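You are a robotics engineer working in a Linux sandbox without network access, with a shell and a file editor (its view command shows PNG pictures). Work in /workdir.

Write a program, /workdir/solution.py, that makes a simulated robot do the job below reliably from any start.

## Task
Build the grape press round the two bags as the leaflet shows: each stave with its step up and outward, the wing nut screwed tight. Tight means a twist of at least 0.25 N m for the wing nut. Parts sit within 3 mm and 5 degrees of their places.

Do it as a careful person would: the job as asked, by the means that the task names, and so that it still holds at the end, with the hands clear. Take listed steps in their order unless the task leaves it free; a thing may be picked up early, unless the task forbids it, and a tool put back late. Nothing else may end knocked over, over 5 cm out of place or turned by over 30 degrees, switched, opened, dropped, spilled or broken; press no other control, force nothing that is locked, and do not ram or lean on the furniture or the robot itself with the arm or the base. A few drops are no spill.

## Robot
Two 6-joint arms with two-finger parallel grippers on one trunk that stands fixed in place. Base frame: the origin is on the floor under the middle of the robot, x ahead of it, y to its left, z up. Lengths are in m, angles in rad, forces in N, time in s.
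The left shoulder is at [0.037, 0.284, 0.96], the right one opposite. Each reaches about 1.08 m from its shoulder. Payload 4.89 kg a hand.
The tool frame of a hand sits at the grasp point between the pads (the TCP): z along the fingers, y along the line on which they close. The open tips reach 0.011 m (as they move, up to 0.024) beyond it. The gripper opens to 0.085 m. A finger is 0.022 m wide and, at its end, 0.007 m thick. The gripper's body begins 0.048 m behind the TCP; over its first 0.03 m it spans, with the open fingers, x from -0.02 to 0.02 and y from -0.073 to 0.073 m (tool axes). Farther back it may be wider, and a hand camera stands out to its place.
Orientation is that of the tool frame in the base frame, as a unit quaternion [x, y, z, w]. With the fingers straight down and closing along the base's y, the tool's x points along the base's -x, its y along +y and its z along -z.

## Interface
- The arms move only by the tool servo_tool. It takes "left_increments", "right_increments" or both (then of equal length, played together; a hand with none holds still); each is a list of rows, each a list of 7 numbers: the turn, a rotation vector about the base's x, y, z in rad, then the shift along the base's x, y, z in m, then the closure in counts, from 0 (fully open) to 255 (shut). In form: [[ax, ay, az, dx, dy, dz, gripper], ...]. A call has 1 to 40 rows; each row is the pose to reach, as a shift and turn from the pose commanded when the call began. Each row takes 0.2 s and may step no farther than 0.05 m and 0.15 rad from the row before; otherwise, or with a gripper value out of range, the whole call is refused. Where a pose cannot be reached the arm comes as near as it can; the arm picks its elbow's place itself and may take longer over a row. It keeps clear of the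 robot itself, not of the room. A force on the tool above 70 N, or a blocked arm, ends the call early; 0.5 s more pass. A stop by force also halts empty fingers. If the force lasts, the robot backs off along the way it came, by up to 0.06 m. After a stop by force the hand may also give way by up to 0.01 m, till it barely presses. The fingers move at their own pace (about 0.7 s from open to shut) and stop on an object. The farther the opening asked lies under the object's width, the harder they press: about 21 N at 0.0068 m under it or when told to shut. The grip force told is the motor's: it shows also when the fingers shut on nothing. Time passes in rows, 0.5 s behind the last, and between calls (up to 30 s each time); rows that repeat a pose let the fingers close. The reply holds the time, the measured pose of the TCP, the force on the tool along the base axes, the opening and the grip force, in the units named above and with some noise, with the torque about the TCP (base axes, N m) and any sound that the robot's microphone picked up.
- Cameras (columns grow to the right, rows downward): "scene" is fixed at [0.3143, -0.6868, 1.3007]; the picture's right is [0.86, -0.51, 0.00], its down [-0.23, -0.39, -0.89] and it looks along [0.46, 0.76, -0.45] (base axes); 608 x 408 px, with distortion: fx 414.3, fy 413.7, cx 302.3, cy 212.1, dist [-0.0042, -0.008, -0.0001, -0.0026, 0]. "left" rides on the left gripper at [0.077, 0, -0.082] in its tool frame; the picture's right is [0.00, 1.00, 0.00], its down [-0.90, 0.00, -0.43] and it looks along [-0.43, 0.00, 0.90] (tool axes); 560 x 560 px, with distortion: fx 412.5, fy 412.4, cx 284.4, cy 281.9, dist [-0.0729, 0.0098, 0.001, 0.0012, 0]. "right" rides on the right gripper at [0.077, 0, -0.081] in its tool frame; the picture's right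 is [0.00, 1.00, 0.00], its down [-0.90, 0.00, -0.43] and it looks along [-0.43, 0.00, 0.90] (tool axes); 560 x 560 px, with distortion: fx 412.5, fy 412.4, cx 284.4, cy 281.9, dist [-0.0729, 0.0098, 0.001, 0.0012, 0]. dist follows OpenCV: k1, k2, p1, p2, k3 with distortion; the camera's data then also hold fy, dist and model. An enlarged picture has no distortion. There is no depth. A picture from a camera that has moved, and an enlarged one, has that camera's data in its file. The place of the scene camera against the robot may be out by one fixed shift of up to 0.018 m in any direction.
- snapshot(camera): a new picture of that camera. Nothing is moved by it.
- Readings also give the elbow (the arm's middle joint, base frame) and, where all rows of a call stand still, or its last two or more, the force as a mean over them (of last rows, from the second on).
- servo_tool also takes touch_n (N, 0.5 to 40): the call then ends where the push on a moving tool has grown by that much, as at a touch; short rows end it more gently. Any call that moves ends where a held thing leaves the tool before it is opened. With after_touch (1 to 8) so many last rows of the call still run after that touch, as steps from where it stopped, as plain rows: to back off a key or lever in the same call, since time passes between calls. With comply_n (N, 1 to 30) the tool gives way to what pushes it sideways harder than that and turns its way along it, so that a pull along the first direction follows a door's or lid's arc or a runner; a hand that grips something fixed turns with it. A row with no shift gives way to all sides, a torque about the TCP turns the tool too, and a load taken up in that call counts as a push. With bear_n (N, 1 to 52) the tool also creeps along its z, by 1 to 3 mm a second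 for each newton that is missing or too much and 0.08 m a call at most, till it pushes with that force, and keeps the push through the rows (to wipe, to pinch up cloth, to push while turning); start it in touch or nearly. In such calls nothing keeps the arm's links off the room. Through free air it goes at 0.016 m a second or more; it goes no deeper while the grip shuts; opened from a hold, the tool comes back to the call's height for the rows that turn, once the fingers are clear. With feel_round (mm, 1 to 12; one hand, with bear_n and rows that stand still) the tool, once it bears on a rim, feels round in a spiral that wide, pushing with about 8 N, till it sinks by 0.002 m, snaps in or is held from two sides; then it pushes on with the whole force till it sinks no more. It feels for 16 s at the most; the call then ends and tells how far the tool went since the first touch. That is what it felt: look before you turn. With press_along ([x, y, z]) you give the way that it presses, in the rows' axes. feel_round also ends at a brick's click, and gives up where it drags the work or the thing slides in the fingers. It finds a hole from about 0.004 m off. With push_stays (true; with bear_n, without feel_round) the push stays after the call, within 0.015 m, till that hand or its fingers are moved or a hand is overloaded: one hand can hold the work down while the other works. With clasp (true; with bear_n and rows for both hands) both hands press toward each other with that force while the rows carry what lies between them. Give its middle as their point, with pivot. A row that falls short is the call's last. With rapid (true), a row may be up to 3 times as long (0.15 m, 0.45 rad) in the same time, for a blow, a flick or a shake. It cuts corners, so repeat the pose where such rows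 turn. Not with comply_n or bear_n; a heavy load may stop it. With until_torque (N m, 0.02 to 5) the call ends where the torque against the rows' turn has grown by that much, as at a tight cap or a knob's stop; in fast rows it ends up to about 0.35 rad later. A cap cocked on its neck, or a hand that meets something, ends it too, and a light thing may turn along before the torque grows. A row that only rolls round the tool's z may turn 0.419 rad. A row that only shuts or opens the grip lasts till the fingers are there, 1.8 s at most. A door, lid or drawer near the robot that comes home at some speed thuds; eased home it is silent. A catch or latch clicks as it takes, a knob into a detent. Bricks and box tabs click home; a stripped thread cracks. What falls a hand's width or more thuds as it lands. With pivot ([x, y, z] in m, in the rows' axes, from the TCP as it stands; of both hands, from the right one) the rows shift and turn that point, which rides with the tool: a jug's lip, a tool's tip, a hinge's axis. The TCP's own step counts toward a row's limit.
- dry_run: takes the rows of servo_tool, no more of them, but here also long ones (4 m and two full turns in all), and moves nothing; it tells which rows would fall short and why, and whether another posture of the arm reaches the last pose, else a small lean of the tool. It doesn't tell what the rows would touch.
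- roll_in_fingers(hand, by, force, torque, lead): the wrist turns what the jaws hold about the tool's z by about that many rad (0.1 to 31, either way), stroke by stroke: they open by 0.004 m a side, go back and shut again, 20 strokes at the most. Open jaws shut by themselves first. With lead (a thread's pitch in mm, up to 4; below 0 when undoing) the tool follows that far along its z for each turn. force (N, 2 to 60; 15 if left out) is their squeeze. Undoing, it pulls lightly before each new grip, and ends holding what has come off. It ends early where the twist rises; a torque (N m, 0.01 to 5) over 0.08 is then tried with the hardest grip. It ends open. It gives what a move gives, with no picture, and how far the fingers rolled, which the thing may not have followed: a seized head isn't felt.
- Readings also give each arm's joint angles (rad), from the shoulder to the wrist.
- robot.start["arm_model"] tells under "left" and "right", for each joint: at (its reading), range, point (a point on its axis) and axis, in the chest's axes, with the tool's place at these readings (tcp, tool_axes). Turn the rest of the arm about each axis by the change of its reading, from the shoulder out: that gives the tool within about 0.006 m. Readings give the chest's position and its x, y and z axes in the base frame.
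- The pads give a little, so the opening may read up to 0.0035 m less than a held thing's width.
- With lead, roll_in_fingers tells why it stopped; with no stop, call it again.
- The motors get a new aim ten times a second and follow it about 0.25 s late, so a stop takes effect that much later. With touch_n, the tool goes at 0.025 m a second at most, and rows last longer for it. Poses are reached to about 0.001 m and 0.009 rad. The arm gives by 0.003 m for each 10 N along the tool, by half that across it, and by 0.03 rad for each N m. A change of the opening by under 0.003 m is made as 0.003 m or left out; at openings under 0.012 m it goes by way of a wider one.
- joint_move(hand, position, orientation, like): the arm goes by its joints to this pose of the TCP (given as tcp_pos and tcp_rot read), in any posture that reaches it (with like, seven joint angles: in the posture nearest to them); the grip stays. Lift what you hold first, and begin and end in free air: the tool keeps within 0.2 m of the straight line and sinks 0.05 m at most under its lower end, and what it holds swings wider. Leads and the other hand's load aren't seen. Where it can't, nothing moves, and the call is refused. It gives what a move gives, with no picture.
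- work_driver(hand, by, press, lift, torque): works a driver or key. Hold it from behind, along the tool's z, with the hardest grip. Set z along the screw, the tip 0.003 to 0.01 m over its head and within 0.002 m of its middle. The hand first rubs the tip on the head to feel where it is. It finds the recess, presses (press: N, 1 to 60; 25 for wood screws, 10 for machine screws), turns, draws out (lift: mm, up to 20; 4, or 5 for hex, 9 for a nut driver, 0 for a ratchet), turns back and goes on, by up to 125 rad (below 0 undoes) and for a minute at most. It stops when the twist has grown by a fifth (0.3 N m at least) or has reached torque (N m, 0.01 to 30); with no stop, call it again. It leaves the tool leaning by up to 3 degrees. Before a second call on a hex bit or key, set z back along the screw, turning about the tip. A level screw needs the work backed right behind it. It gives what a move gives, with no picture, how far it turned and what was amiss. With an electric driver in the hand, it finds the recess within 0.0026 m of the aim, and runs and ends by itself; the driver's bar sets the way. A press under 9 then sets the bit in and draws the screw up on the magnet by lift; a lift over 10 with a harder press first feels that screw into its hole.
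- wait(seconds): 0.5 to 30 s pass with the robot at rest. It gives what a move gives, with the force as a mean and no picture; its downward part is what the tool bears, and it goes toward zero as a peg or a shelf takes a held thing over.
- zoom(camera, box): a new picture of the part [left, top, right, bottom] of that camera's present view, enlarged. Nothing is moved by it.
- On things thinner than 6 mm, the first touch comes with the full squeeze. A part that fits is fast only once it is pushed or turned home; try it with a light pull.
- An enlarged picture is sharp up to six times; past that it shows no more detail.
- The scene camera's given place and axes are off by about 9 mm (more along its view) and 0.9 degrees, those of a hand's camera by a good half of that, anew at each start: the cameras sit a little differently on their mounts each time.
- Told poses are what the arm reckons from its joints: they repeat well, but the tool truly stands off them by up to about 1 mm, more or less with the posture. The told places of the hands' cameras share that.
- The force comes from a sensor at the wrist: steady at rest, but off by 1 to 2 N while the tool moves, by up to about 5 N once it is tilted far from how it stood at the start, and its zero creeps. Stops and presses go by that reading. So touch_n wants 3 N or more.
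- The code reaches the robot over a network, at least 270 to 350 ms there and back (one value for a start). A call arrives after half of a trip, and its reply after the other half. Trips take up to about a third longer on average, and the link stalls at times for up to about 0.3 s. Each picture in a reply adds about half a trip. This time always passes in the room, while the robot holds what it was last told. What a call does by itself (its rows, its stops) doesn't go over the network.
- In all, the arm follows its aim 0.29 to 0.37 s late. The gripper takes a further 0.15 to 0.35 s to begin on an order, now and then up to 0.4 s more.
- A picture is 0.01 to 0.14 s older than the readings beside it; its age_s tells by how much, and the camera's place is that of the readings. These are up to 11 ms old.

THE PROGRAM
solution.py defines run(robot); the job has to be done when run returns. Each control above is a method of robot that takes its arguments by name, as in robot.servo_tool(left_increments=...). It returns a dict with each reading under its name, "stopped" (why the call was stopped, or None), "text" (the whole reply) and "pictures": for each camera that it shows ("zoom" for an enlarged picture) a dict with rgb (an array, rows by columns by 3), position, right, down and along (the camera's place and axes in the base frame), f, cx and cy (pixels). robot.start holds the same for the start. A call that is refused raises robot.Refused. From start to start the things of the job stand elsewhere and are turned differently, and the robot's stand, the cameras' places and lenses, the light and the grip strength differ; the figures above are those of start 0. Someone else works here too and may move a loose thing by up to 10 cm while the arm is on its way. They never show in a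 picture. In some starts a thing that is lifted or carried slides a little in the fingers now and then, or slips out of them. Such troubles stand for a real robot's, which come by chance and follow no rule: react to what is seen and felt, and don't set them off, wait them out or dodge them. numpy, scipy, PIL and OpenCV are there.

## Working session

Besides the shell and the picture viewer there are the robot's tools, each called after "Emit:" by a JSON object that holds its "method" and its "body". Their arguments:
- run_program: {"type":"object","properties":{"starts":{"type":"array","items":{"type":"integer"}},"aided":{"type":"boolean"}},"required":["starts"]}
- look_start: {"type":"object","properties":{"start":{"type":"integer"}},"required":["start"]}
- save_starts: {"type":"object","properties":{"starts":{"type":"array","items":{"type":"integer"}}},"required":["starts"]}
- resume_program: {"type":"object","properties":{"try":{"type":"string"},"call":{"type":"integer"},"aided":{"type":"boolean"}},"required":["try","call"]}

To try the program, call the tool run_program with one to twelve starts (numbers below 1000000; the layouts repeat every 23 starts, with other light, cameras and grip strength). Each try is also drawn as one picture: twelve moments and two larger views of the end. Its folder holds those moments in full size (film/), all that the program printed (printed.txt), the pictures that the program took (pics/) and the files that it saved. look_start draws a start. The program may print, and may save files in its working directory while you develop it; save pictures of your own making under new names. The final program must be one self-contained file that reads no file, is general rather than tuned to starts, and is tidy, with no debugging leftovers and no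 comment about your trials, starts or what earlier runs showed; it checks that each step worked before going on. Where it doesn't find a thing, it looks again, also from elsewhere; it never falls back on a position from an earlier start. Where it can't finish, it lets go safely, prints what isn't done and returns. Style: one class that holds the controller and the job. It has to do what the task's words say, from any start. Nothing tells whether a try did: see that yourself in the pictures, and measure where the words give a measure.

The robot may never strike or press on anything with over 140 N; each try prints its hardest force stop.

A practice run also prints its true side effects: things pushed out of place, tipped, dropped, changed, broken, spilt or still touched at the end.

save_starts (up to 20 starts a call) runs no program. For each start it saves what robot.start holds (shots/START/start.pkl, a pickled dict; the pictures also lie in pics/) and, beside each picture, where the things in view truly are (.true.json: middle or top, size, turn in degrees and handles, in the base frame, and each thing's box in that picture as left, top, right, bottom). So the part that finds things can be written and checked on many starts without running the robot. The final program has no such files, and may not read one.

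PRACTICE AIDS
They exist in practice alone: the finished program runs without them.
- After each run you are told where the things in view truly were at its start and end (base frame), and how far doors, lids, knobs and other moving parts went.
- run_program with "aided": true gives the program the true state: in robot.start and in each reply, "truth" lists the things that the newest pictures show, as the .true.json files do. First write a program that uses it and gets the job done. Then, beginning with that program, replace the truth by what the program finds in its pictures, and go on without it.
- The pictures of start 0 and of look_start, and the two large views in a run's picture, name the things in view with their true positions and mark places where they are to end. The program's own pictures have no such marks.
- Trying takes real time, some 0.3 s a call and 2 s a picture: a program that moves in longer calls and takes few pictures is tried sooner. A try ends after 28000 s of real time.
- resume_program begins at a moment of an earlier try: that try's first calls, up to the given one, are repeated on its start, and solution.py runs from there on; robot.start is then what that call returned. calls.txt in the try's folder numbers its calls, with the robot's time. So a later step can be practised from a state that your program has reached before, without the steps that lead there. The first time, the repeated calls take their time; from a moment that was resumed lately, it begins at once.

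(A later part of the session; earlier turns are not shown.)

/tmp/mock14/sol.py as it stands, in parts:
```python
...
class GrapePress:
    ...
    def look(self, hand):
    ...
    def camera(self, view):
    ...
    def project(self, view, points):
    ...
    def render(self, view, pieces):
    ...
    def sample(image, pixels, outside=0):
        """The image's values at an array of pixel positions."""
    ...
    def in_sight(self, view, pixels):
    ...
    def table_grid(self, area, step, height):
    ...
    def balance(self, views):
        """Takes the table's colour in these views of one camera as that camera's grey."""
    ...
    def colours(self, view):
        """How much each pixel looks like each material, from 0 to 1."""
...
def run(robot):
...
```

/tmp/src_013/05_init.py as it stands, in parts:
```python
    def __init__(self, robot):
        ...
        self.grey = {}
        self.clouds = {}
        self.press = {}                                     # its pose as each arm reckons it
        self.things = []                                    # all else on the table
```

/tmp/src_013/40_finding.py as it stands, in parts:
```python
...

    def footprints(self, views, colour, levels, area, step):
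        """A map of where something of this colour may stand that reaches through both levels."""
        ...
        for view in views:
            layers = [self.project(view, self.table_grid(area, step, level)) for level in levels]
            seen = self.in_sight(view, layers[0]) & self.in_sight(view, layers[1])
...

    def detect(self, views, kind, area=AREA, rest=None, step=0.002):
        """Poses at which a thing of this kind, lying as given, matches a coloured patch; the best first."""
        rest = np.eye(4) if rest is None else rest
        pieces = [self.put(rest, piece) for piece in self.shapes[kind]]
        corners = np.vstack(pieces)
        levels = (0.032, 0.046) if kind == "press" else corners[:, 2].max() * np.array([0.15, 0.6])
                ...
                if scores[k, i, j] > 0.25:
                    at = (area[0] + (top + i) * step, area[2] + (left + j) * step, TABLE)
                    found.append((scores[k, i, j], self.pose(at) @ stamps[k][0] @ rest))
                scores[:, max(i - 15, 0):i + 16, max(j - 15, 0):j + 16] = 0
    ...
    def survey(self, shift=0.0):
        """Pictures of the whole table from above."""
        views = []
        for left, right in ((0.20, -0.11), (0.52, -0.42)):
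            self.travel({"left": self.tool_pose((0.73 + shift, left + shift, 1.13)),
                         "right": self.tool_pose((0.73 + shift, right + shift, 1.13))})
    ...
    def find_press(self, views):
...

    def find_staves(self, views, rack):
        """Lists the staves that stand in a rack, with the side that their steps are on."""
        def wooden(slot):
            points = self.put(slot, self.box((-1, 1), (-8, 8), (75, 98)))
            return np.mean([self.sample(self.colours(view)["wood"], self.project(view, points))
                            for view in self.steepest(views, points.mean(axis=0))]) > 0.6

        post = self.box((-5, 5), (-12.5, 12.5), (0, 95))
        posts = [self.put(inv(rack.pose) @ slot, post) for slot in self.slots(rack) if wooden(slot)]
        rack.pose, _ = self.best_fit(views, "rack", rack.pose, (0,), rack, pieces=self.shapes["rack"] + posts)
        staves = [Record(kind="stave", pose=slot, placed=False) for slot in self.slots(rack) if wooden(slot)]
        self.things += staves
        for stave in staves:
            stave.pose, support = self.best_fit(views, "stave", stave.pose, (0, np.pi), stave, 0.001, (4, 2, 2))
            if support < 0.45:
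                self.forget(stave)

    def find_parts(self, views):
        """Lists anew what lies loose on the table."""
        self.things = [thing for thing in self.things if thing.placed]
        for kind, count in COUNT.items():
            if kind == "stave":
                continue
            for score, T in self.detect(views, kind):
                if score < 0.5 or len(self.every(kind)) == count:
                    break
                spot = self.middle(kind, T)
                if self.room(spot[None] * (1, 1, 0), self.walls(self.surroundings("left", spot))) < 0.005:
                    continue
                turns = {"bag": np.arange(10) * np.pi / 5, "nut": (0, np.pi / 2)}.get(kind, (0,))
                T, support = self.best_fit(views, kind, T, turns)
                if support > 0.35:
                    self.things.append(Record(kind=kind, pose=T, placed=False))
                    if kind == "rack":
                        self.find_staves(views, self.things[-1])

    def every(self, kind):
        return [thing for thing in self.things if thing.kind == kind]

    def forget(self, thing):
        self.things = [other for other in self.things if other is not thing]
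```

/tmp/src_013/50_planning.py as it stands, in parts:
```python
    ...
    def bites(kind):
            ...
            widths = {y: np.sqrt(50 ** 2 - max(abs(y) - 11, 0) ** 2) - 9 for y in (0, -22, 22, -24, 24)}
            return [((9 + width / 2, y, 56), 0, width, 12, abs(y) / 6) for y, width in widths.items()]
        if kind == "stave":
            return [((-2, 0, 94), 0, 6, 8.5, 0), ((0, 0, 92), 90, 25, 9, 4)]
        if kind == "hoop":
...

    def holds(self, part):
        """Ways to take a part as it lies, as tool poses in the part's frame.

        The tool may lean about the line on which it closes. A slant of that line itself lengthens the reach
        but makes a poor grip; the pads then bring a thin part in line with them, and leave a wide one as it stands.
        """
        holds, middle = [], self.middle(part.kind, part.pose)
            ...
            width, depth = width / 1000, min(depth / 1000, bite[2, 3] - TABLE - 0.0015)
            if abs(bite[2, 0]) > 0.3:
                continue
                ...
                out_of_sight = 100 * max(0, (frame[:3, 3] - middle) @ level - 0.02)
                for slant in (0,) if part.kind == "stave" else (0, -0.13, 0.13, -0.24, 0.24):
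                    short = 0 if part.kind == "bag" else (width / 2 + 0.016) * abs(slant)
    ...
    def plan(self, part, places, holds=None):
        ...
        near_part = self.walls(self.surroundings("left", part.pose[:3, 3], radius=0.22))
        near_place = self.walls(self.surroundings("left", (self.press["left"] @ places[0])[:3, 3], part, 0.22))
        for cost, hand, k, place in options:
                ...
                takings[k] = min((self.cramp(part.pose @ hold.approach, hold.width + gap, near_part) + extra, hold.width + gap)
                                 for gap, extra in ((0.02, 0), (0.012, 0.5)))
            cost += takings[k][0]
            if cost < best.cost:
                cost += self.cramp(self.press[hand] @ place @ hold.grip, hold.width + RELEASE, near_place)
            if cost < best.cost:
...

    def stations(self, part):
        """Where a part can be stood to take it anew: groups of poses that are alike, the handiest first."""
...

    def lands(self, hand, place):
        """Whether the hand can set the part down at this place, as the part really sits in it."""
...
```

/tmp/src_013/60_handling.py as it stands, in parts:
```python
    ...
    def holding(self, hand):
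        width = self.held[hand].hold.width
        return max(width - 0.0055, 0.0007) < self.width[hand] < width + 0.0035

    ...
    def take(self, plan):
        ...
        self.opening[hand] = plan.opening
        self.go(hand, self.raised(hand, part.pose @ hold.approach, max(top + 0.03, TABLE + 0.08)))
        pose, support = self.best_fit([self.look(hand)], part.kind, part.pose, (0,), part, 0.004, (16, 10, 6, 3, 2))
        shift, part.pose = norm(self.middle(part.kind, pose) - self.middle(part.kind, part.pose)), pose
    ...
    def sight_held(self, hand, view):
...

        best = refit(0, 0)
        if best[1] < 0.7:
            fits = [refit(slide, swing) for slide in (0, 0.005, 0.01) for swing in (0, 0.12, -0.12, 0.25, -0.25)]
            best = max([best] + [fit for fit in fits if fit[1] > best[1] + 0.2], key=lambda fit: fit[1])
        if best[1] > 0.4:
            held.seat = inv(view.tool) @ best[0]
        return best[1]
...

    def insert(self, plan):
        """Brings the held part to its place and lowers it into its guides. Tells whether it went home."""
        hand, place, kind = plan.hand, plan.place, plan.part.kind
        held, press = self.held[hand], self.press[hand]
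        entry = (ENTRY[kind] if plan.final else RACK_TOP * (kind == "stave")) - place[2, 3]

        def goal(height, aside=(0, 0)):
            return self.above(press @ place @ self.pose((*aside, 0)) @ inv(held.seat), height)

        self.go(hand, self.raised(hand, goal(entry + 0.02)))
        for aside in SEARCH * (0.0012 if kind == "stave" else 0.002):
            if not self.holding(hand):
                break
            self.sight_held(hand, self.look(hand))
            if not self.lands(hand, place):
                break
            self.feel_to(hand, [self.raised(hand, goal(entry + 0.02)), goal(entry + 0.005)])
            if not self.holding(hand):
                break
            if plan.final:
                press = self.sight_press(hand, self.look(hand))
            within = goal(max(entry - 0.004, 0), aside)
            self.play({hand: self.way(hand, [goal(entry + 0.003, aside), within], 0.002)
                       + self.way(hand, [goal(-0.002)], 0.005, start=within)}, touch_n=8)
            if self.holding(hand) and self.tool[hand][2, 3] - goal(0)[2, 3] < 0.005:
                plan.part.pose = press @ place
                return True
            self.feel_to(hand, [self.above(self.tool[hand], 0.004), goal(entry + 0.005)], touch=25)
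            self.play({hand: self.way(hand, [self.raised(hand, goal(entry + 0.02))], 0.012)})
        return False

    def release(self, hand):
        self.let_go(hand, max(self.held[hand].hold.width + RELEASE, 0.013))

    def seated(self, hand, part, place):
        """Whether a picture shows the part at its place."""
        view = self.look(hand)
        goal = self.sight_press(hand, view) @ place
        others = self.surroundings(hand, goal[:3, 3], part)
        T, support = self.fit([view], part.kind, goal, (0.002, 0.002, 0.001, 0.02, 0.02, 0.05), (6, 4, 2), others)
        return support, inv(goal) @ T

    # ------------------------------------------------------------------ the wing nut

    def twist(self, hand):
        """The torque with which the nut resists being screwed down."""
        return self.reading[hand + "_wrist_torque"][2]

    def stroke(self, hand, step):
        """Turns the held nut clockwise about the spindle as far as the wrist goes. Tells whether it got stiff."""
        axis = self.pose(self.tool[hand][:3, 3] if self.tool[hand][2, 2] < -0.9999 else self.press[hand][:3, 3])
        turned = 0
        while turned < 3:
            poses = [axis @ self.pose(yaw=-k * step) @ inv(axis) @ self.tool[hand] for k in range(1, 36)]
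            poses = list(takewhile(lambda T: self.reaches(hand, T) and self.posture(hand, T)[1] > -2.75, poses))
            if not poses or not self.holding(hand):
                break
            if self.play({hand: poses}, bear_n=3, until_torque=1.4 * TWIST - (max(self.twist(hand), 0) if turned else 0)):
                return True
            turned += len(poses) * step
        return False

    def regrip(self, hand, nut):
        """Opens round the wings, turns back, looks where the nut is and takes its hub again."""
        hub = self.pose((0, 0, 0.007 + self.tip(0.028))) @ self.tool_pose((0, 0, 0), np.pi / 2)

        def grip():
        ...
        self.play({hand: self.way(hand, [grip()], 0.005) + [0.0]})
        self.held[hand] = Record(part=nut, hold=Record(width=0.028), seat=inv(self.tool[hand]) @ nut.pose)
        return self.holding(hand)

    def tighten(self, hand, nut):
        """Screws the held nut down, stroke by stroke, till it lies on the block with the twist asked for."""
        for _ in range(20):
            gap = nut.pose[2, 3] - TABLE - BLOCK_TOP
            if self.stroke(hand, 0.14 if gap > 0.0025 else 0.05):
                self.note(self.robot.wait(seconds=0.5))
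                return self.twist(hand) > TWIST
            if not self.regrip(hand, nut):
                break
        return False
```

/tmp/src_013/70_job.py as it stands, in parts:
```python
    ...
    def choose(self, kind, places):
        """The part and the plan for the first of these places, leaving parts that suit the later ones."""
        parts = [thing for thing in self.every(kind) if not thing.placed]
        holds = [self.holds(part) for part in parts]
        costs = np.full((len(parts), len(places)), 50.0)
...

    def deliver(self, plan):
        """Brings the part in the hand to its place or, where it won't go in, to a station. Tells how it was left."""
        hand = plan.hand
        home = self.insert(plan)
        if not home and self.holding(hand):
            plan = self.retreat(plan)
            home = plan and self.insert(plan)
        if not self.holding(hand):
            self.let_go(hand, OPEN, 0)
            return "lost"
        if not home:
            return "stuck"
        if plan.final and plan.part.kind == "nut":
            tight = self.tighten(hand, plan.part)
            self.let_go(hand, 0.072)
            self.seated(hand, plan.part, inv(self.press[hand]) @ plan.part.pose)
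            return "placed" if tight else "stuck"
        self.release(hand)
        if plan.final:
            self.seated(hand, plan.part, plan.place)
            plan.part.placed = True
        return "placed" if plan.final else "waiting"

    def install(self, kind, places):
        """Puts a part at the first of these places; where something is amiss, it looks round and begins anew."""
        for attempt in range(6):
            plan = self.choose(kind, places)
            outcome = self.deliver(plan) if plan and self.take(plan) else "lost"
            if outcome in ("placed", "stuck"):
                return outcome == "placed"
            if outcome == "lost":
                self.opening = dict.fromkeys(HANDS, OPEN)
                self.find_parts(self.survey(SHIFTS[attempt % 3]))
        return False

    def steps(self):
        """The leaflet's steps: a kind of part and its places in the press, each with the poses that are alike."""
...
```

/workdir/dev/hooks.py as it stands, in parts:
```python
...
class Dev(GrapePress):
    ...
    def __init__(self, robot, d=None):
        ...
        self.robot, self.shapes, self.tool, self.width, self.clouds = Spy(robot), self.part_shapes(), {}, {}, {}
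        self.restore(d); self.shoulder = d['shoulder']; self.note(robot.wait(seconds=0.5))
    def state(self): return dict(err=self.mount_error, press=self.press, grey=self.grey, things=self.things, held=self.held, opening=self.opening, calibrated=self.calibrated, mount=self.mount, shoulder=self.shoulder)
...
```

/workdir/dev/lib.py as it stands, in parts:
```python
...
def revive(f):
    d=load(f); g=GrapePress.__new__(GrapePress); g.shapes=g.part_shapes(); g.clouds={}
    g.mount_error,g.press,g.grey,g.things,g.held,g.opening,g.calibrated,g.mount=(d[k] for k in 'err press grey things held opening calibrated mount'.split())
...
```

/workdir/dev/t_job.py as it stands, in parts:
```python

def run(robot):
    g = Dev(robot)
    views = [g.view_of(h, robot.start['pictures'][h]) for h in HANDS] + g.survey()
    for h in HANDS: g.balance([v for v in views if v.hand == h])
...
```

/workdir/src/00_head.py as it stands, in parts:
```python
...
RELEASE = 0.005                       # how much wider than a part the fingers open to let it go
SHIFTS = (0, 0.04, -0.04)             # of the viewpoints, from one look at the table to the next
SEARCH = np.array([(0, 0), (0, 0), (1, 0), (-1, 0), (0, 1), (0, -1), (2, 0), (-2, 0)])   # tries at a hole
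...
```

```bash
cd /workdir; python3 - <<'E'
def sub(f,a,b,n=1):
    s=open('src/'+f).read(); assert s.count(a)>=1,(f,a); open('src/'+f,'w').write(s.replace(a,b) if n==0 else s.replace(a,b,n))
s=open('src/40_finding.py').read()
i=s.index('    def find_staves(')
s=s[:i]+'''    def find_staves(self, views, rack):
        """Lists the staves that stand in a rack, with the side that their steps are on."""
        def wooden(slot):
            points = self.put(slot, self.box((-1, 1), (-8, 8), (75, 98)))
            return np.mean([self.sample(self.colours(view)["wood"], self.project(view, points))
                            for view in self.steepest(views, points.mean(axis=0))]) > 0.6

        post = self.box((-5, 5), (-12.5, 12.5), (0, 95))
        posts = [self.put(inv(rack.pose) @ slot, post) for slot in self.slots(rack) if wooden(slot)]
        rack.pose, _ = self.best_fit(views, "rack", rack.pose, (0,), rack, pieces=self.shapes["rack"] + posts)
        staves = [Record(kind="stave", pose=slot, placed=False) for slot in self.slots(rack) if wooden(slot)]
        self.things += staves
        for stave in staves:
            stave.pose, stave.support = self.best_fit(views, "stave", stave.pose, (0, np.pi), stave, 0.001, (4, 2, 2))
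        for stave in sorted(staves, key=lambda stave: stave.support):
            if stave.support < SURE or self.missing("stave") < 0:
                self.forget(stave)

    def find_parts(self, views):
        """Adds to the list those of the missing things that stand on the table as they should."""
        for kind in COUNT:
            for score, T in self.detect(views, kind) if kind != "stave" and self.missing(kind) else ():
                if score < 0.5 or not self.missing(kind):
                    break
                spot = self.middle(kind, T)
                if self.room(spot[None] * (1, 1, 0), self.walls(self.surroundings("left", spot))) < 0.005:
                    continue
                turns = {"bag": np.arange(10) * np.pi / 5, "nut": (0, np.pi / 2)}.get(kind, (0,))
                T, support = self.best_fit(views, kind, T, turns)
                if support > (0.45 if kind == "rack" else SURE):
                    self.things.append(Record(kind=kind, pose=T, placed=False))
                    if kind == "rack":
                        self.find_staves(views, self.things[-1])

    def review(self, views):
        """Strikes from the list the loose things that are no longer where they were; with a rack, its staves."""
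        for thing in [thing for thing in self.things if not thing.placed]:
            T, support = self.best_fit(views, thing.kind, thing.pose, (0,), thing, 0.003, (8, 4, 2))
            if support < 0.5 or not self.near(T, thing.pose, 0.004, 0.1):
                self.forget(thing)
                for stave in self.every("stave") if thing.kind == "rack" else ():
                    if any(norm((stave.pose - slot)[:3, 3]) < 0.006 for slot in self.slots(thing)):
                        self.forget(stave)

    def every(self, kind):
        return [thing for thing in self.things if thing.kind == kind]

    def missing(self, kind):
        return COUNT[kind] - len(self.every(kind))

    def forget(self, thing):
        self.things = [other for other in self.things if other is not thing]

'''
open('src/40_finding.py','w').write(s)
sub('40_finding.py','''    def detect(self, views, kind, area=AREA, rest=None, step=0.002):
        """Poses at which a thing of this kind, lying as given, matches a coloured patch; the best first."""
        rest = np.eye(4) if rest is None else rest
        pieces = [self.put(rest, piece) for piece in self.shapes[kind]]
        corners''','''    def detect(self, views, kind, step=0.002):
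        """Poses at which a thing of this kind, standing on the table, matches a coloured patch; the best first."""
        pieces = self.shapes[kind]
        corners''')
sub('40_finding.py','''    def footprints(self, views, colour, levels, area, step):''','''    def footprints(self, views, colour, levels, step):''')
sub('40_finding.py','self.table_grid(area, step, level)','self.table_grid(AREA, step, level)')
sub('40_finding.py','levels, area, step)','levels, step)')
sub('40_finding.py','''at = (area[0] + (top + i) * step, area[2] + (left + j) * step, TABLE)''','''at = (AREA[0] + (top + i) * step, AREA[2] + (left + j) * step, TABLE)''')
sub('40_finding.py',' @ stamps[k][0] @ rest))',' @ stamps[k][0]))')
sub('00_head.py','''SHIFTS =''','''SURE = 0.6                            # the share of an outline that must lie on edges for a thing to count as seen
SHIFTS =''')
sub('05_init.py','''        self.clouds = {}
''','''        self.clouds = {}
        self.random = np.random.default_rng(0)
''')
E
cat > src/45_strays.py <<'E'
    # ------------------------------------------------------------------ finding what has fallen

    def unexplained(self, view, kind):
        """What each pixel says for a stray thing of this kind: 1 where it has its colour, -1 where it has not,
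        and 0 where a known thing accounts for it."""
        known = [("press", self.press[view.hand])] + [(thing.kind, thing.pose) for thing in self.things]
        alike, other = (self.render(view, [piece for item in known if (COLOUR[item[0]] == COLOUR[kind]) == same
                                           for piece in self.pieces(*item)]) for same in (True, False))
        likeness = self.colours(view)[COLOUR[kind]]
        gain = likeness * (1 - cv2.dilate(alike, np.ones((5, 5), np.uint8))) - (1 - likeness) * (1 - (alike | other))
        return cv2.GaussianBlur((gain * ~view.hidden).astype(np.float32), (0, 0), 1)

    def skin(self, kind, count):
        """Points spread evenly over a part's surface."""
        points = np.vstack([self.surface(piece, 0.003)[len(piece):] for piece in self.shapes[kind]])
        return self.random.choice(points, count)

    def guesses(self, views, kind, area, step):
        """Poses, however tilted, at which a part would cover unexplained patches of its colour; the best first."""
        middle = self.middle(kind, np.eye(4))
        skin = self.skin(kind, 150) - middle
        gains = [self.unexplained(view, kind) for view in views]

        def gain(points):
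            return sum(self.sample(image, self.project(view, points)) for view, image in zip(views, gains))

        def score(turns, spots):
            points = skin @ turns.as_matrix().transpose(0, 2, 1) + spots[:, None]
            foot = points[..., 2].min(axis=1) - TABLE
            return gain(points).mean(axis=1) - np.where(foot < 0, -100 * foot, 2 * foot)

        cells = np.vstack([self.table_grid(area, step, height) for height in np.arange(0.005, 0.13, 1.5 * step)])
        weights = np.maximum(gain(cells).ravel(), 0).astype(float) ** 3 + 1e-9
        spots = self.random.choice(cells.reshape(-1, 3), 3000, p=weights / weights.sum())
        turns = Rotation.from_quat(self.random.normal(size=(len(spots), 4)))
        scores = score(turns, spots)
        for count, size in ((600, 1), (300, 0.6), (150, 0.35), (80, 0.2), (40, 0.1)):
            best = np.argsort(-scores)[:count]
            turns, spots, scores = turns[best], spots[best], scores[best]
            for _ in range(30):
                jolt = self.random.normal(size=(count, 6)) * size * (self.random.random((count, 6)) < 0.5)
                tried = Rotation.from_rotvec(0.4 * jolt[:, 3:]) * turns, spots + 0.01 * jolt[:, :3]
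                better = (score(*tried) > scores)[:, None]
                turns = Rotation.from_quat(np.where(better, tried[0].as_quat(), turns.as_quat()))
                spots = np.where(better, tried[1], spots)
                scores = score(turns, spots)
        return [self.pose(spots[k], turn=turns[k].as_rotvec()) @ self.pose(-middle)
                for k in np.argsort(-scores) if scores[k] > 0.15]

    def settled(self, kind, T):
        """The pose, made exact where the part evidently lies with a face on the table."""
        corners = np.vstack(self.pieces(kind, T))
        hull, middle = ConvexHull(corners), self.middle(kind, T)
        sides = np.diff(corners[hull.simplices], axis=1)
        areas = norm(np.cross(sides[:, 0], sides[:, 1]), axis=1) * (hull.equations[:, 2] < -0.995)
        if corners[:, 2].min() > TABLE + 0.003 or not areas.any():
            return T
        normal = hull.equations[np.argmax(areas), :3]
        T = self.pose(middle, turn=np.cross(normal, (0, 0, -1))) @ self.pose(-middle) @ T
        return self.above(T, TABLE - np.vstack(self.pieces(kind, T))[:, 2].min())

    def stray_pose(self, views, kind, spot):
        """The pose of a stray part that these views show near a spot, and its support."""
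        area = (spot[0] - 0.08, spot[0] + 0.08, spot[1] - 0.08, spot[1] + 0.08)
        starts, middle = [], self.pose(self.middle(kind, np.eye(4)))
        for T in self.guesses(views, kind, area, 0.004):
            if len(starts) < 12 and not any(self.near(T @ middle, other @ middle, 0.008, 0.35) for other in starts):
                starts += [T @ middle @ self.pose(turn=turn) @ inv(middle) for turn in np.pi * np.eye(4, 3)]
        others = self.surroundings(views[0].hand, spot, radius=0.2)
        fits = [self.fit(views, kind, T, (0.005,) * 3 + (0.15,) * 3, (10, 6, 3, 2, 2), others) for T in starts]
        T, support = max(fits, key=lambda fit: fit[1], default=(None, 0))
        return (self.settled(kind, T) if fits else None), support

    def close_views(self, spot):
        """Three views of a spot from different sides."""
        hand = min(HANDS, key=lambda hand: norm(spot - self.shoulder[hand]))
        heading, views = self.posture(hand, self.tool_pose(spot))[2], []
        for yaw, back in ((-1.3, 0.1), (0, -0.03), (1.3, 0.1)):
            self.go(hand, self.facing(spot, heading + yaw, TRAVEL + 0.02, back))
            views.append(self.look(hand))
        return views

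    def hunt(self, views, kind, spots):
        """Looks closely for the missing parts of a kind: at these spots, then wherever the views hint at one."""
        spots, tried = list(spots), []
        while self.missing(kind) and len(tried) < 4:
            spots = spots or [self.middle(kind, T) for T in self.guesses(views, kind, AREA, 0.008)]
            spots = [spot for spot in spots if all(norm((spot - other)[:2]) > 0.04 for other in tried)]
            if not spots:
                break
            T, support = self.stray_pose(self.close_views(spots[0]), kind, spots[0])
            if support > SURE:
                self.things.append(Record(kind=kind, pose=T, placed=False))
                spots = []
            else:
                tried.append(spots[0])

    def look_round(self, views=None, lost=None):
        """Brings the list of things up to date, looking from other places too while one is missing."""
        for shift in SHIFTS:
            self.withdraw()
            views = views or self.survey(shift)
            self.review(views)
            self.find_parts(views)
            for kind in COUNT:
                if kind != "rack":
                    self.hunt(views, kind, [])
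            if not any(map(self.missing, COUNT)):
                break
            views = None

E
ls runs/013_start0/v1[1-6]*.pkl | xargs -n1 basename | tr '\n' ' '
```

```text
v110.pkl v112.pkl v119.pkl v120.pkl v122.pkl v123.pkl v125.pkl v130.pkl v132.pkl v135.pkl v137.pkl v142.pkl v144.pkl v147.pkl v149.pkl v154.pkl v155.pkl v157.pkl v158.pkl v160.pkl v165.pkl v166.pkl v168.pkl v169.pkl 
```

```bash
cd /workdir/dev; sed -i 's/g.shapes=g.part_shapes(); g.clouds={}$/g.shapes=g.part_shapes(); g.clouds={}; g.random=np.random.default_rng(0)/' lib.py; sed -i 's/self.restore(d); self.shoulder/self.random = np.random.default_rng(0); self.restore(d); self.shoulder/' hooks.py
cat > h0.py <<'E'
from lib import *
import time
d='/workdir/runs/013_start0/'
g,_=revive(d+'v119.pkl'); g.held=dict.fromkeys(HANDS)
def view(n):
    x=load(d+'v%03d.pkl'%n); g.width[x['hand']]=x['width']; return g.view_of(x['hand'],x['pic'])
vs=[view(n) for n in (119,120,122,123)]
lost=min(g.every('stave'),key=lambda t:norm(t.pose[:2,3]-(0.773,0.397))); g.forget(lost)
print({k:g.missing(k) for k in COUNT}); t0=time.time(); g.review(vs); print({k:g.missing(k) for k in COUNT},time.time()-t0)
t0=time.time(); G=g.guesses(vs,'stave',AREA,0.008); print(time.time()-t0,len(G))
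for T in G[:3]: print(g.middle('stave',T),T[:3,2])
cv=[vs[0],vs[2],view(125)]
t0=time.time(); T,s=g.stray_pose(cv,'stave',g.middle('stave',G[0])); print(time.time()-t0,s,six(inv(lost.pose)@T))
ims=[]
for v in cv:
    c=np.clip(g.project(v,g.middle('stave',T)).astype(int),130,430); im=draw(g,v,[('stave',T)],2); ims.append(im[2*c[1]-260:2*c[1]+260,2*c[0]-260:2*c[0]+260])
cv2.imwrite('v.png',np.hstack(ims))
E
rm -f v.png; OMP_NUM_THREADS=1 python3 h0.py
```

```text
{'rack': 0, 'board': 0, 'block': 0, 'bag': 0, 'hoop': 0, 'nut': 0, 'stave': 1}
{'rack': 0, 'board': 0, 'block': 0, 'bag': 0, 'hoop': 0, 'nut': 0, 'stave': 2} 0.17388129234313965
1.4267578125 40
[1.0813 0.3391 0.7889] [-0.7312 -0.0116  0.6821]
[1.0848 0.339  0.7852] [-0.7409 -0.0196  0.6714]
[1.0825 0.3396 0.7883] [-0.72   -0.0166  0.6937]
1.3444335460662842 0.7928101583617163 d[ -43.1 -272.8   78.7] r[  9.3 165.8 -64.8]
```

View /workdir/dev/v.png

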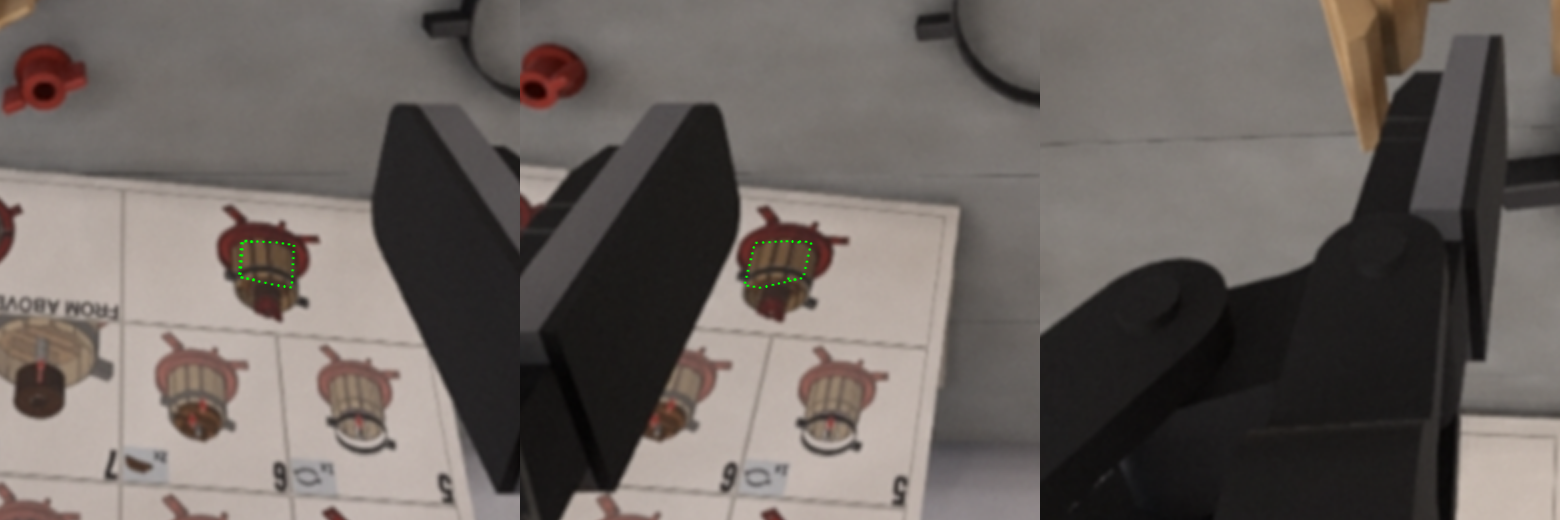

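```bash
cd /workdir/dev; cat > lf.py <<'E'
from lib import *
ims=[]
for s in SURVEYED[:12]:
    g,vs=surveyed(s); grid=g.table_grid((0.55,1.3,-0.7,0.8),0.003,0); tot=0;cnt=0
    for v in vs[2:6]:
        p=g.project(v,grid); ok=g.in_sight(v,p)[...,None]; tot=tot+g.sample(v.rgb,p)*ok; cnt=cnt+ok
    im=np.clip(tot/np.maximum(cnt,1),0,255).astype(np.uint8)[::-1,::-1,::-1].copy()
    y=int((1.3-1.04)/0.003); im[y]=(0,255,0); cv2.putText(im,str(s),(5,20),0,0.7,(0,255,255),2); ims.append(im)
cv2.imwrite('v.png',np.vstack([np.hstack(ims[i:i+3]) for i in range(0,12,3)]))
E
rm -f v.png; OMP_NUM_THREADS=1 python3 lf.py
```

```text
(no output)
```

View /workdir/dev/v.png

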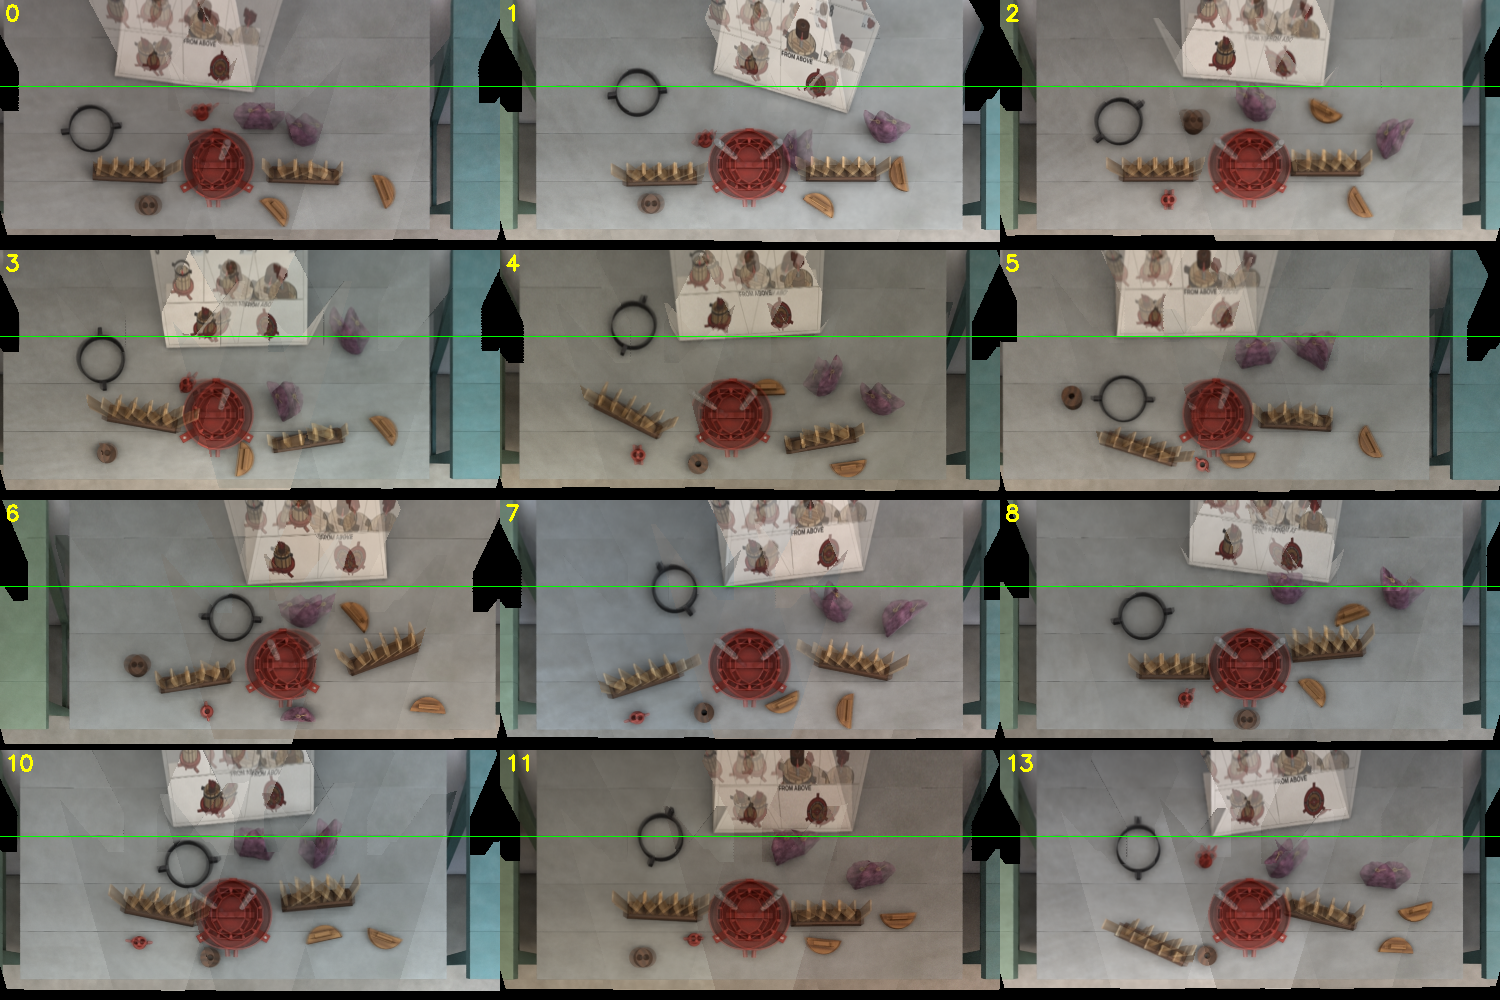

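```bash
cd /workdir; python3 - <<'E'
def sub(f,a,b,n=1):
    s=open('src/'+f).read(); assert s.count(a)>=1,(f,a); open('src/'+f,'w').write(s.replace(a,b) if n==0 else s.replace(a,b,n))
def between(f,a,b,new):
    s=open('src/'+f).read(); i=s.index(a); j=s.index(b,i) if b else len(s); open('src/'+f,'w').write(s[:i]+new+s[j:])

# ---- strays
sub('45_strays.py','''        and 0 where a known thing accounts for it."""''','''        and 0 where a known thing accounts for it or where it may show the floor or the leaflet."""''')
sub('45_strays.py','''        return cv2.GaussianBlur((gain * ~view.hidden).astype(np.float32), (0, 0), 1)''',
'''        camera, (rows, columns) = self.camera(view), np.indices(gain.shape)
        rays = np.dstack([(np.dstack([columns, rows]) - view.middle) / view.focus, np.ones(gain.shape)]) @ camera[:3, :3].T
        ahead = camera[0, 3] + rays[..., 0] * (camera[2, 3] - TABLE) / np.maximum(-rays[..., 2], 1e-3)
        gain *= (ahead > TABLE_EDGE) & (ahead < LEAFLET) & ~view.hidden
        return cv2.GaussianBlur(gain.astype(np.float32), (0, 0), 1)''')
sub('00_head.py','''AREA =''','''TABLE_EDGE = 0.605                    # its near edge
LEAFLET = 1.01                        # about where the leaflet's stand begins
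AREA =''')
between('45_strays.py','    def hunt(',None,'''    def hunt(self, views, kind, spot=None):
        """Looks closely for the missing parts of a kind: at a given spot, then wherever the views hint at one."""
        spots, tried = [] if spot is None else [spot], []
        while self.missing(kind) and len(tried) < 3:
            spots = spots or [self.middle(kind, T) for T in self.guesses(views, kind, AREA, 0.008)]
            spots = [spot for spot in spots if all(norm((spot - other)[:2]) > 0.04 for other in tried)]
            if not spots:
                break
            T, support = self.stray_pose(self.close_views(spots[0]), kind, spots[0])
            if support > SURE:
                self.things.append(Record(kind=kind, pose=T, placed=False))
            else:
                tried.append(spots[0])
            spots = []

    def look_round(self, lost=None, views=None):
        """Brings the list of things up to date, looking from other places too while one is missing."""
        self.forget(lost)
        for shift in SHIFTS:
            views = views or self.survey(shift)
            self.review(views)
            self.find_parts(views)
            for kind in [kind for kind in COUNT if kind != "rack"]:
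                self.hunt(views, kind, self.middle(kind, lost.pose) if lost and lost.kind == kind else None)
            if not any(map(self.missing, COUNT)):
                break
            views = None

''')
sub('40_finding.py','''        views = []
        for left, right in ((0.20, -0.11), (0.52, -0.42)):''','''        views = []
        self.withdraw()
        for left, right in ((0.52, -0.42), (0.20, -0.11)):''')

# ---- planning
sub('50_planning.py','''            return [((9 + width / 2, y, 56), 0, width, 12, abs(y) / 6) for y, width in widths.items()]''',
'''            return [((9 + width / 2, y, 56), 0, width, depth, abs(y) / 6 + extra)
                    for y, width in widths.items() for depth, extra in ((27, 0), (20, 1), (12, 2))]''')
sub('50_planning.py','''            return [((-2, 0, 94), 0, 6, 8.5, 0), ((0, 0, 92), 90, 25, 9, 4)]''',
'''            return [((-2, 0, 94), 0, 6, 8.5, 0), ((0, 0, 70), 0, 10, 9, 5)] + [
                ((0, 0, z), 90, 25, 9, cost) for z, cost in ((72, 4), (56, 5), (92, 6))]''')
sub('50_planning.py','if abs(bite[2, 0]) > 0.3:','if abs(bite[2, 0]) > 0.55:')
sub('50_planning.py','''    def holds(self, part):
        """Ways to take a part as it lies, as tool poses in the part's frame.

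        The tool may lean about the line on which it closes. A slant of that line itself lengthens the reach
        but makes a poor grip; the pads then bring a thin part in line with them, and leave a wide one as it stands.
        """''','''    def holds(self, part, rough=False):
        """Ways to take a part as it lies, as tool poses in the part's frame.

        The tool may lean about the line on which it closes. A slant of that line itself lengthens the reach.
        The pads then bring a thin part in line with them, but leave a wide one as it stands: that is a rough grip.
        """''')
sub('50_planning.py','''                for slant in (0,) if part.kind == "stave" else (0, -0.13, 0.13, -0.24, 0.24):''',
'''                for slant in SLANTS if part.kind != "stave" and (rough or width < 0.02) else (0,):''')
sub('00_head.py','''
COUNT =''','''SLANTS = (0, -0.13, 0.13, -0.24, 0.24)

COUNT =''')
sub('50_planning.py','''        near_place = self''','''        beside_part = self.walls(self.surroundings("left", part.pose[:3, 3], part, 0.05))
        near_place = self''')
sub('50_planning.py','''                                 for gap, extra in ((0.02, 0), (0.012, 0.5)))
''','''                                 for gap, extra in ((0.02, 0), (0.012, 0.5)))
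                if takings[k][0] < np.inf and self.clearance(part.pose @ hold.approach, hold.width, beside_part) < 0.001:
                    takings[k] = np.inf, None
''')
between('50_planning.py','    def stations(','    def lands(','''    def stations(self, part, rests=None):
        """Free spots on the table, the handiest first, each with the poses in which a part can be set down there."""
        rests = rests or [self.pose(yaw=yaw) for yaw in np.arange(8) * np.pi / 4]
        rests = [self.pose(-self.middle(part.kind, T)) @ T for T in rests]
        rests = [self.above(T, -np.vstack(self.pieces(part.kind, T))[:, 2].min()) for T in rests]
        radius = norm(np.vstack(self.pieces(part.kind, rests[0]))[:, :2], axis=1).max()
        disc = np.pad(np.vstack([self.arc(r, 36) for r in np.linspace(0, radius, 5)]), ((0, 0), (0, 1)))
        walls = self.walls(self.surroundings("left", self.press["left"][:3, 3], part, 1.0))
        spots = [spot for spot in self.table_grid((TABLE_EDGE + 0.025 + radius, 0.92, -0.5, 0.56), 0.03, 0).reshape(-1, 3)
                 if self.room(disc + spot, walls) > 0.03]
        handy = (part.pose[:3, 3] + 2 * self.press["left"][:3, 3]) / 3 - (0.15, 0, 0)
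        spots.sort(key=lambda spot: norm(spot - handy))
        return [[inv(self.press["left"]) @ self.pose(spot) @ T for T in rests] for spot in spots]

    def detour(self, part, places):
        """A plan that stands the part at a station from which it can go on to one of these places, or None."""
        lying, holds = part.pose, self.holds(part, rough=True)
        for station in self.stations(part)[:40]:
            plan = self.plan(part, station, holds)
            if plan:
                part.pose = self.press[plan.hand] @ plan.place
                onward, part.pose = self.plan(part, places), lying
                if onward:
                    plan.cost, plan.final = plan.cost + onward.cost + 1, False
                    return plan

    def turn_round(self, part):
        """A plan that lays a fallen stave flat at a station, its top toward the robot, to stand it up from there."""
        rests = [self.pose(yaw=yaw) @ self.pose(turn=(0, -np.pi / 2, 0)) @ self.pose(yaw=roll)
                 for yaw in (-0.9, 0.9) for roll in np.arange(4) * np.pi / 2]
        holds = self.holds(part)
        for station in self.stations(part, rests)[:40] if part.kind == "stave" else ():
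            plan = self.plan(part, station, holds)
            if plan:
                plan.final = False
                return plan

''')

# ---- handling
sub('60_handling.py','''        width = self.held[hand].hold.width
        return max(width - 0.0055, 0.0007) < self.width[hand] < width + 0.0035''','''        hold = self.held[hand].hold
        return max(hold.width - 0.0055, 0.0007) < self.width[hand] < hold.width + 0.0035 + 0.02 * hold.slant''')
sub('60_handling.py','''        self.go(hand, self.raised(hand, part.pose @ hold.approach, max(top + 0.03, TABLE + 0.08)))
''','''        if not self.go(hand, self.raised(hand, part.pose @ hold.approach, max(top + 0.03, TABLE + 0.08))):
            return False
''')
between('60_handling.py','''        best = refit(0, 0)''','''        if best[1] > 0.4:''','''        best = refit(0, 0)
        for swings in ((0, 0.12, 0.25), (0.38, 0.52, 0.66, 0.8)):
            if best[1] < 0.7:
                fits = [refit(slide, side * swing) for slide in (0, 0.005, 0.01) for swing in swings for side in (1, -1)]
                best = max([best] + [fit for fit in fits if fit[1] > best[1] + 0.2], key=lambda fit: fit[1])
''')
between('60_handling.py','    def insert(','    # ------------------------------------------------------------------ the wing nut','''    def insert(self, plan):
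        """Brings the held part to its place and lowers it into its guides, or to its station. Tells whether it's down."""
        hand, place, kind = plan.hand, plan.place, plan.part.kind
        held, press = self.held[hand], self.press[hand]
        entry = ENTRY[kind] - place[2, 3] if plan.final else 0.005

        def goal(height, aside=(0, 0)):
            return self.above(press @ place @ self.pose((*aside, 0)) @ inv(held.seat), height)

        if not self.go(hand, self.raised(hand, goal(entry + 0.02))):
            return False
        for aside in SEARCH * (0.0012 if kind == "stave" else 0.002):
            if not self.holding(hand):
                break
            self.sight_held(hand, self.look(hand))
            if not self.lands(hand, place):
                break
            self.feel_to(hand, [self.raised(hand, goal(entry + 0.02)), goal(entry + 0.005)])
            if not self.holding(hand):
                break
            if plan.final:
                press = self.sight_press(hand, self.look(hand))
            within = goal(max(entry - 0.004, 0), aside)
            self.play({hand: self.way(hand, [goal(entry + 0.003, aside), within], 0.002)
                       + self.way(hand, [goal(-0.002)], 0.005, start=within)}, touch_n=8)
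            if self.holding(hand) and (self.tool[hand][2, 3] - goal(0)[2, 3] < 0.005 or not plan.final):
                plan.part.pose = press @ place
                return True
            self.feel_to(hand, [self.above(self.tool[hand], 0.004), goal(entry + 0.005)], touch=25)
            self.play({hand: self.way(hand, [self.raised(hand, goal(entry + 0.02))], 0.012)})
        return False

    def release(self, hand):
        self.let_go(hand, max(self.held[hand].hold.width + RELEASE, 0.013))

    def put_back(self, hand):
        """Lowers the held part where it was taken, till it touches, and lets it go."""
        goal = self.held[hand].part.pose @ inv(self.held[hand].seat)
        self.go(hand, self.raised(hand, goal))
        self.feel_to(hand, [self.above(goal, -0.002)])
        self.release(hand)

    def seated(self, views, part):
        """Whether these views show the part where it was put."""
        hand = views[0].hand
        middle = self.pose(self.middle(part.kind, np.eye(4)))
        T, support = self.fit(views, part.kind, part.pose, (0.002, 0.002, 0.001, 0.02, 0.02, 0.05), (6, 4, 2),
                              self.surroundings(hand, part.pose[:3, 3], part))
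        return support > 0.5 and self.near(T @ middle, part.pose @ middle, 0.0035, 0.085)

''')
between('60_handling.py','    def twist(','    def regrip(','''    def twist(self, hand):
        """The torque with which the nut resists being screwed down."""
        return self.reading[hand + "_wrist_torque"][2]

    def turning(self, hand, step):
        """Poses that turn the held nut clockwise about the spindle, as far as the wrist and one call go."""
        axis = self.pose(self.tool[hand][:3, 3] if self.tool[hand][2, 2] < -0.9999 else self.press[hand][:3, 3])
        poses = [axis @ self.pose(yaw=-k * step) @ inv(axis) @ self.tool[hand] for k in range(1, 36)]
        return list(takewhile(lambda T: self.reaches(hand, T) and self.posture(hand, T)[1] > -2.75, poses))

    def snug(self, hand):
        """Turns on in small steps, feeling the twist at rest after each. Tells whether it has become enough."""
        for count in range(20):
            poses = self.turning(hand, 0.02)
            if not poses or not self.holding(hand) or count > 5 and self.twist(hand) < 0.4 * TWIST:
                break
            self.play({hand: poses[:1] * 4})
            if self.twist(hand) > 1.5 * TWIST:
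                return True
        return False

''')
sub('60_handling.py','hold=Record(width=0.028)','hold=Record(width=0.028, slant=0)')
between('60_handling.py','    def tighten(',None,'''    def tighten(self, hand, nut):
        """Screws the held nut down, stroke by stroke, till it lies on the block with the twist asked for."""
        for _ in range(60):
            nut.pose = self.tool[hand] @ self.held[hand].seat
            gap = nut.pose[2, 3] - TABLE - BLOCK_TOP
            poses = self.turning(hand, 0.14 if gap > 0.0015 else 0.04)
            if len(poses) < 3 or not self.holding(hand):
                if not self.regrip(hand, nut):
                    break
            elif self.play({hand: poses}, bear_n=3, until_torque=0.6 * TWIST) and self.snug(hand):
                return gap < 0.004
        return False

''')

# ---- job
sub('70_job.py','''        parts = [thing for thing in self.every(kind) if not thing.placed]
        holds''','''        parts = []
        for part in [thing for thing in self.every(kind) if not thing.placed]:
            in_press = norm((self.middle(kind, part.pose) - self.press["left"][:3, 3])[:2]) < SOCKET_RADIUS + 0.015
            if part.pose[2, 2] > 0.995 and not in_press:
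                parts.append(part)
                continue
            # What has fallen or sits badly comes first, as it may be in the way.
            plan = self.plan(part, places[0]) or self.detour(part, places[0]) or self.turn_round(part)
            if plan or in_press:
                return plan
        holds''')
between('70_job.py','    def deliver(','    def steps(','''    def deliver(self, plan):
        """Brings the part in the hand to its place or, where it won't go in, to a station.

        Tells whether the part is where it was meant to be left.
        """
        hand, part = plan.hand, plan.part
        down = self.insert(plan)
        if not down and self.holding(hand):
            plan = self.retreat(plan)
            down = plan and self.insert(plan)
        if not self.holding(hand):
            self.let_go(hand, OPEN, 0)
            return False
        if not down:
            self.put_back(hand)
            return False
        if plan.final and part.kind == "nut":
            part.placed = self.tighten(hand, part)
            self.let_go(hand, 0.072)
            return part.placed
        self.release(hand)
        if plan.final:
            part.placed = self.seated([self.look(hand)], part) or self.seated(self.close_views(part.pose[:3, 3]), part)
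        return part.placed or not plan.final

    def install(self, kind, places):
        """Puts a part at the first of these places; where something is amiss, it looks round and begins anew."""
        for _ in range(10):
            plan = self.choose(kind, places)
            if not (plan and self.take(plan) and self.deliver(plan)):
                self.look_round(plan and plan.part)
            elif plan.part.placed:
                return True
        return False

''')
s=open('src/70_job.py').read().rstrip('\n')+'''

    def prepare(self):
        """Finds the press and the parts."""
        for shift in SHIFTS:
            views = self.survey(shift)
            first = [self.view_of(hand, self.robot.start["pictures"][hand]) for hand in HANDS]
            for hand in HANDS:
                self.balance([view for view in first + views if view.hand == hand])
            if self.find_press(first + views):
                self.look_round(views=views)
                return True
        return False

    def build(self):
        """Does the job, and tells what of it is left undone."""
        todo = [(kind, places[k:]) for kind, places in self.steps() for k in range(len(places))]
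        try:
            if self.prepare():
                while todo and self.install(*todo[0]):
                    del todo[0]
            else:
                print("The press was not found.")
        except self.robot.Refused as refusal:
            print("The robot refused a move:", refusal)
        for hand in HANDS:
            if self.held[hand]:
                self.put_back(hand)
        self.withdraw()
        kinds = [kind for kind, _ in todo]
        left = ", ".join(f"{kind} ({kinds.count(kind)})" for kind in dict.fromkeys(kinds))
        print("Not done: " + left if todo else "The press is built and the wing nut is tight.")


'''
open('src/70_job.py','w').write(s)
open('src/90_run.py','w').write('''def run(robot):
    GrapePress(robot).build()
''')
E
cat src/70_job.py | head -45
```

```text
    # ------------------------------------------------------------------ the job

    def choose(self, kind, places):
        """The part and the plan for the first of these places, leaving parts that suit the later ones."""
        parts = []
        for part in [thing for thing in self.every(kind) if not thing.placed]:
            in_press = norm((self.middle(kind, part.pose) - self.press["left"][:3, 3])[:2]) < SOCKET_RADIUS + 0.015
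            if part.pose[2, 2] > 0.995 and not in_press:
                parts.append(part)
                continue
            # What has fallen or sits badly comes first, as it may be in the way.
            plan = self.plan(part, places[0]) or self.detour(part, places[0]) or self.turn_round(part)
            if plan or in_press:
                return plan
        holds = [self.holds(part) for part in parts]
        costs = np.full((len(parts), len(places)), 50.0)
        for i, part in enumerate(parts):
            crowding = 2 * np.exp((0.1 - norm((part.pose - self.press["left"])[:2, 3])) / 0.04)
            for j, alike in enumerate(places):
                options = self.options(part, alike, holds[i])
                costs[i, j] = (options[0][0] if options else 50) + crowding * j
        totals = []
        for i in range(len(parts)):
            rest = np.delete(costs, i, axis=0)[:, 1:]
            totals.append(costs[i, 0] + rest[linear_sum_assignment(rest)].sum())
        plans = []
        for way_round in (self.plan, self.detour):
            for i in np.argsort(totals):
                plans += filter(None, [way_round(parts[i], places[0])])
                if plans and plans[-1].cost < 10:
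                    return plans[-1]
        return min(plans, key=lambda plan: plan.cost, default=None)

    def deliver(self, plan):
        """Brings the part in the hand to its place or, where it won't go in, to a station.

        Tells whether the part is where it was meant to be left.
        """
        hand, part = plan.hand, plan.part
        down = self.insert(plan)
        if not down and self.holding(hand):
            plan = self.retreat(plan)
            down = plan and self.insert(plan)
        if not self.holding(hand):
            self.let_go(hand, OPEN, 0)
```

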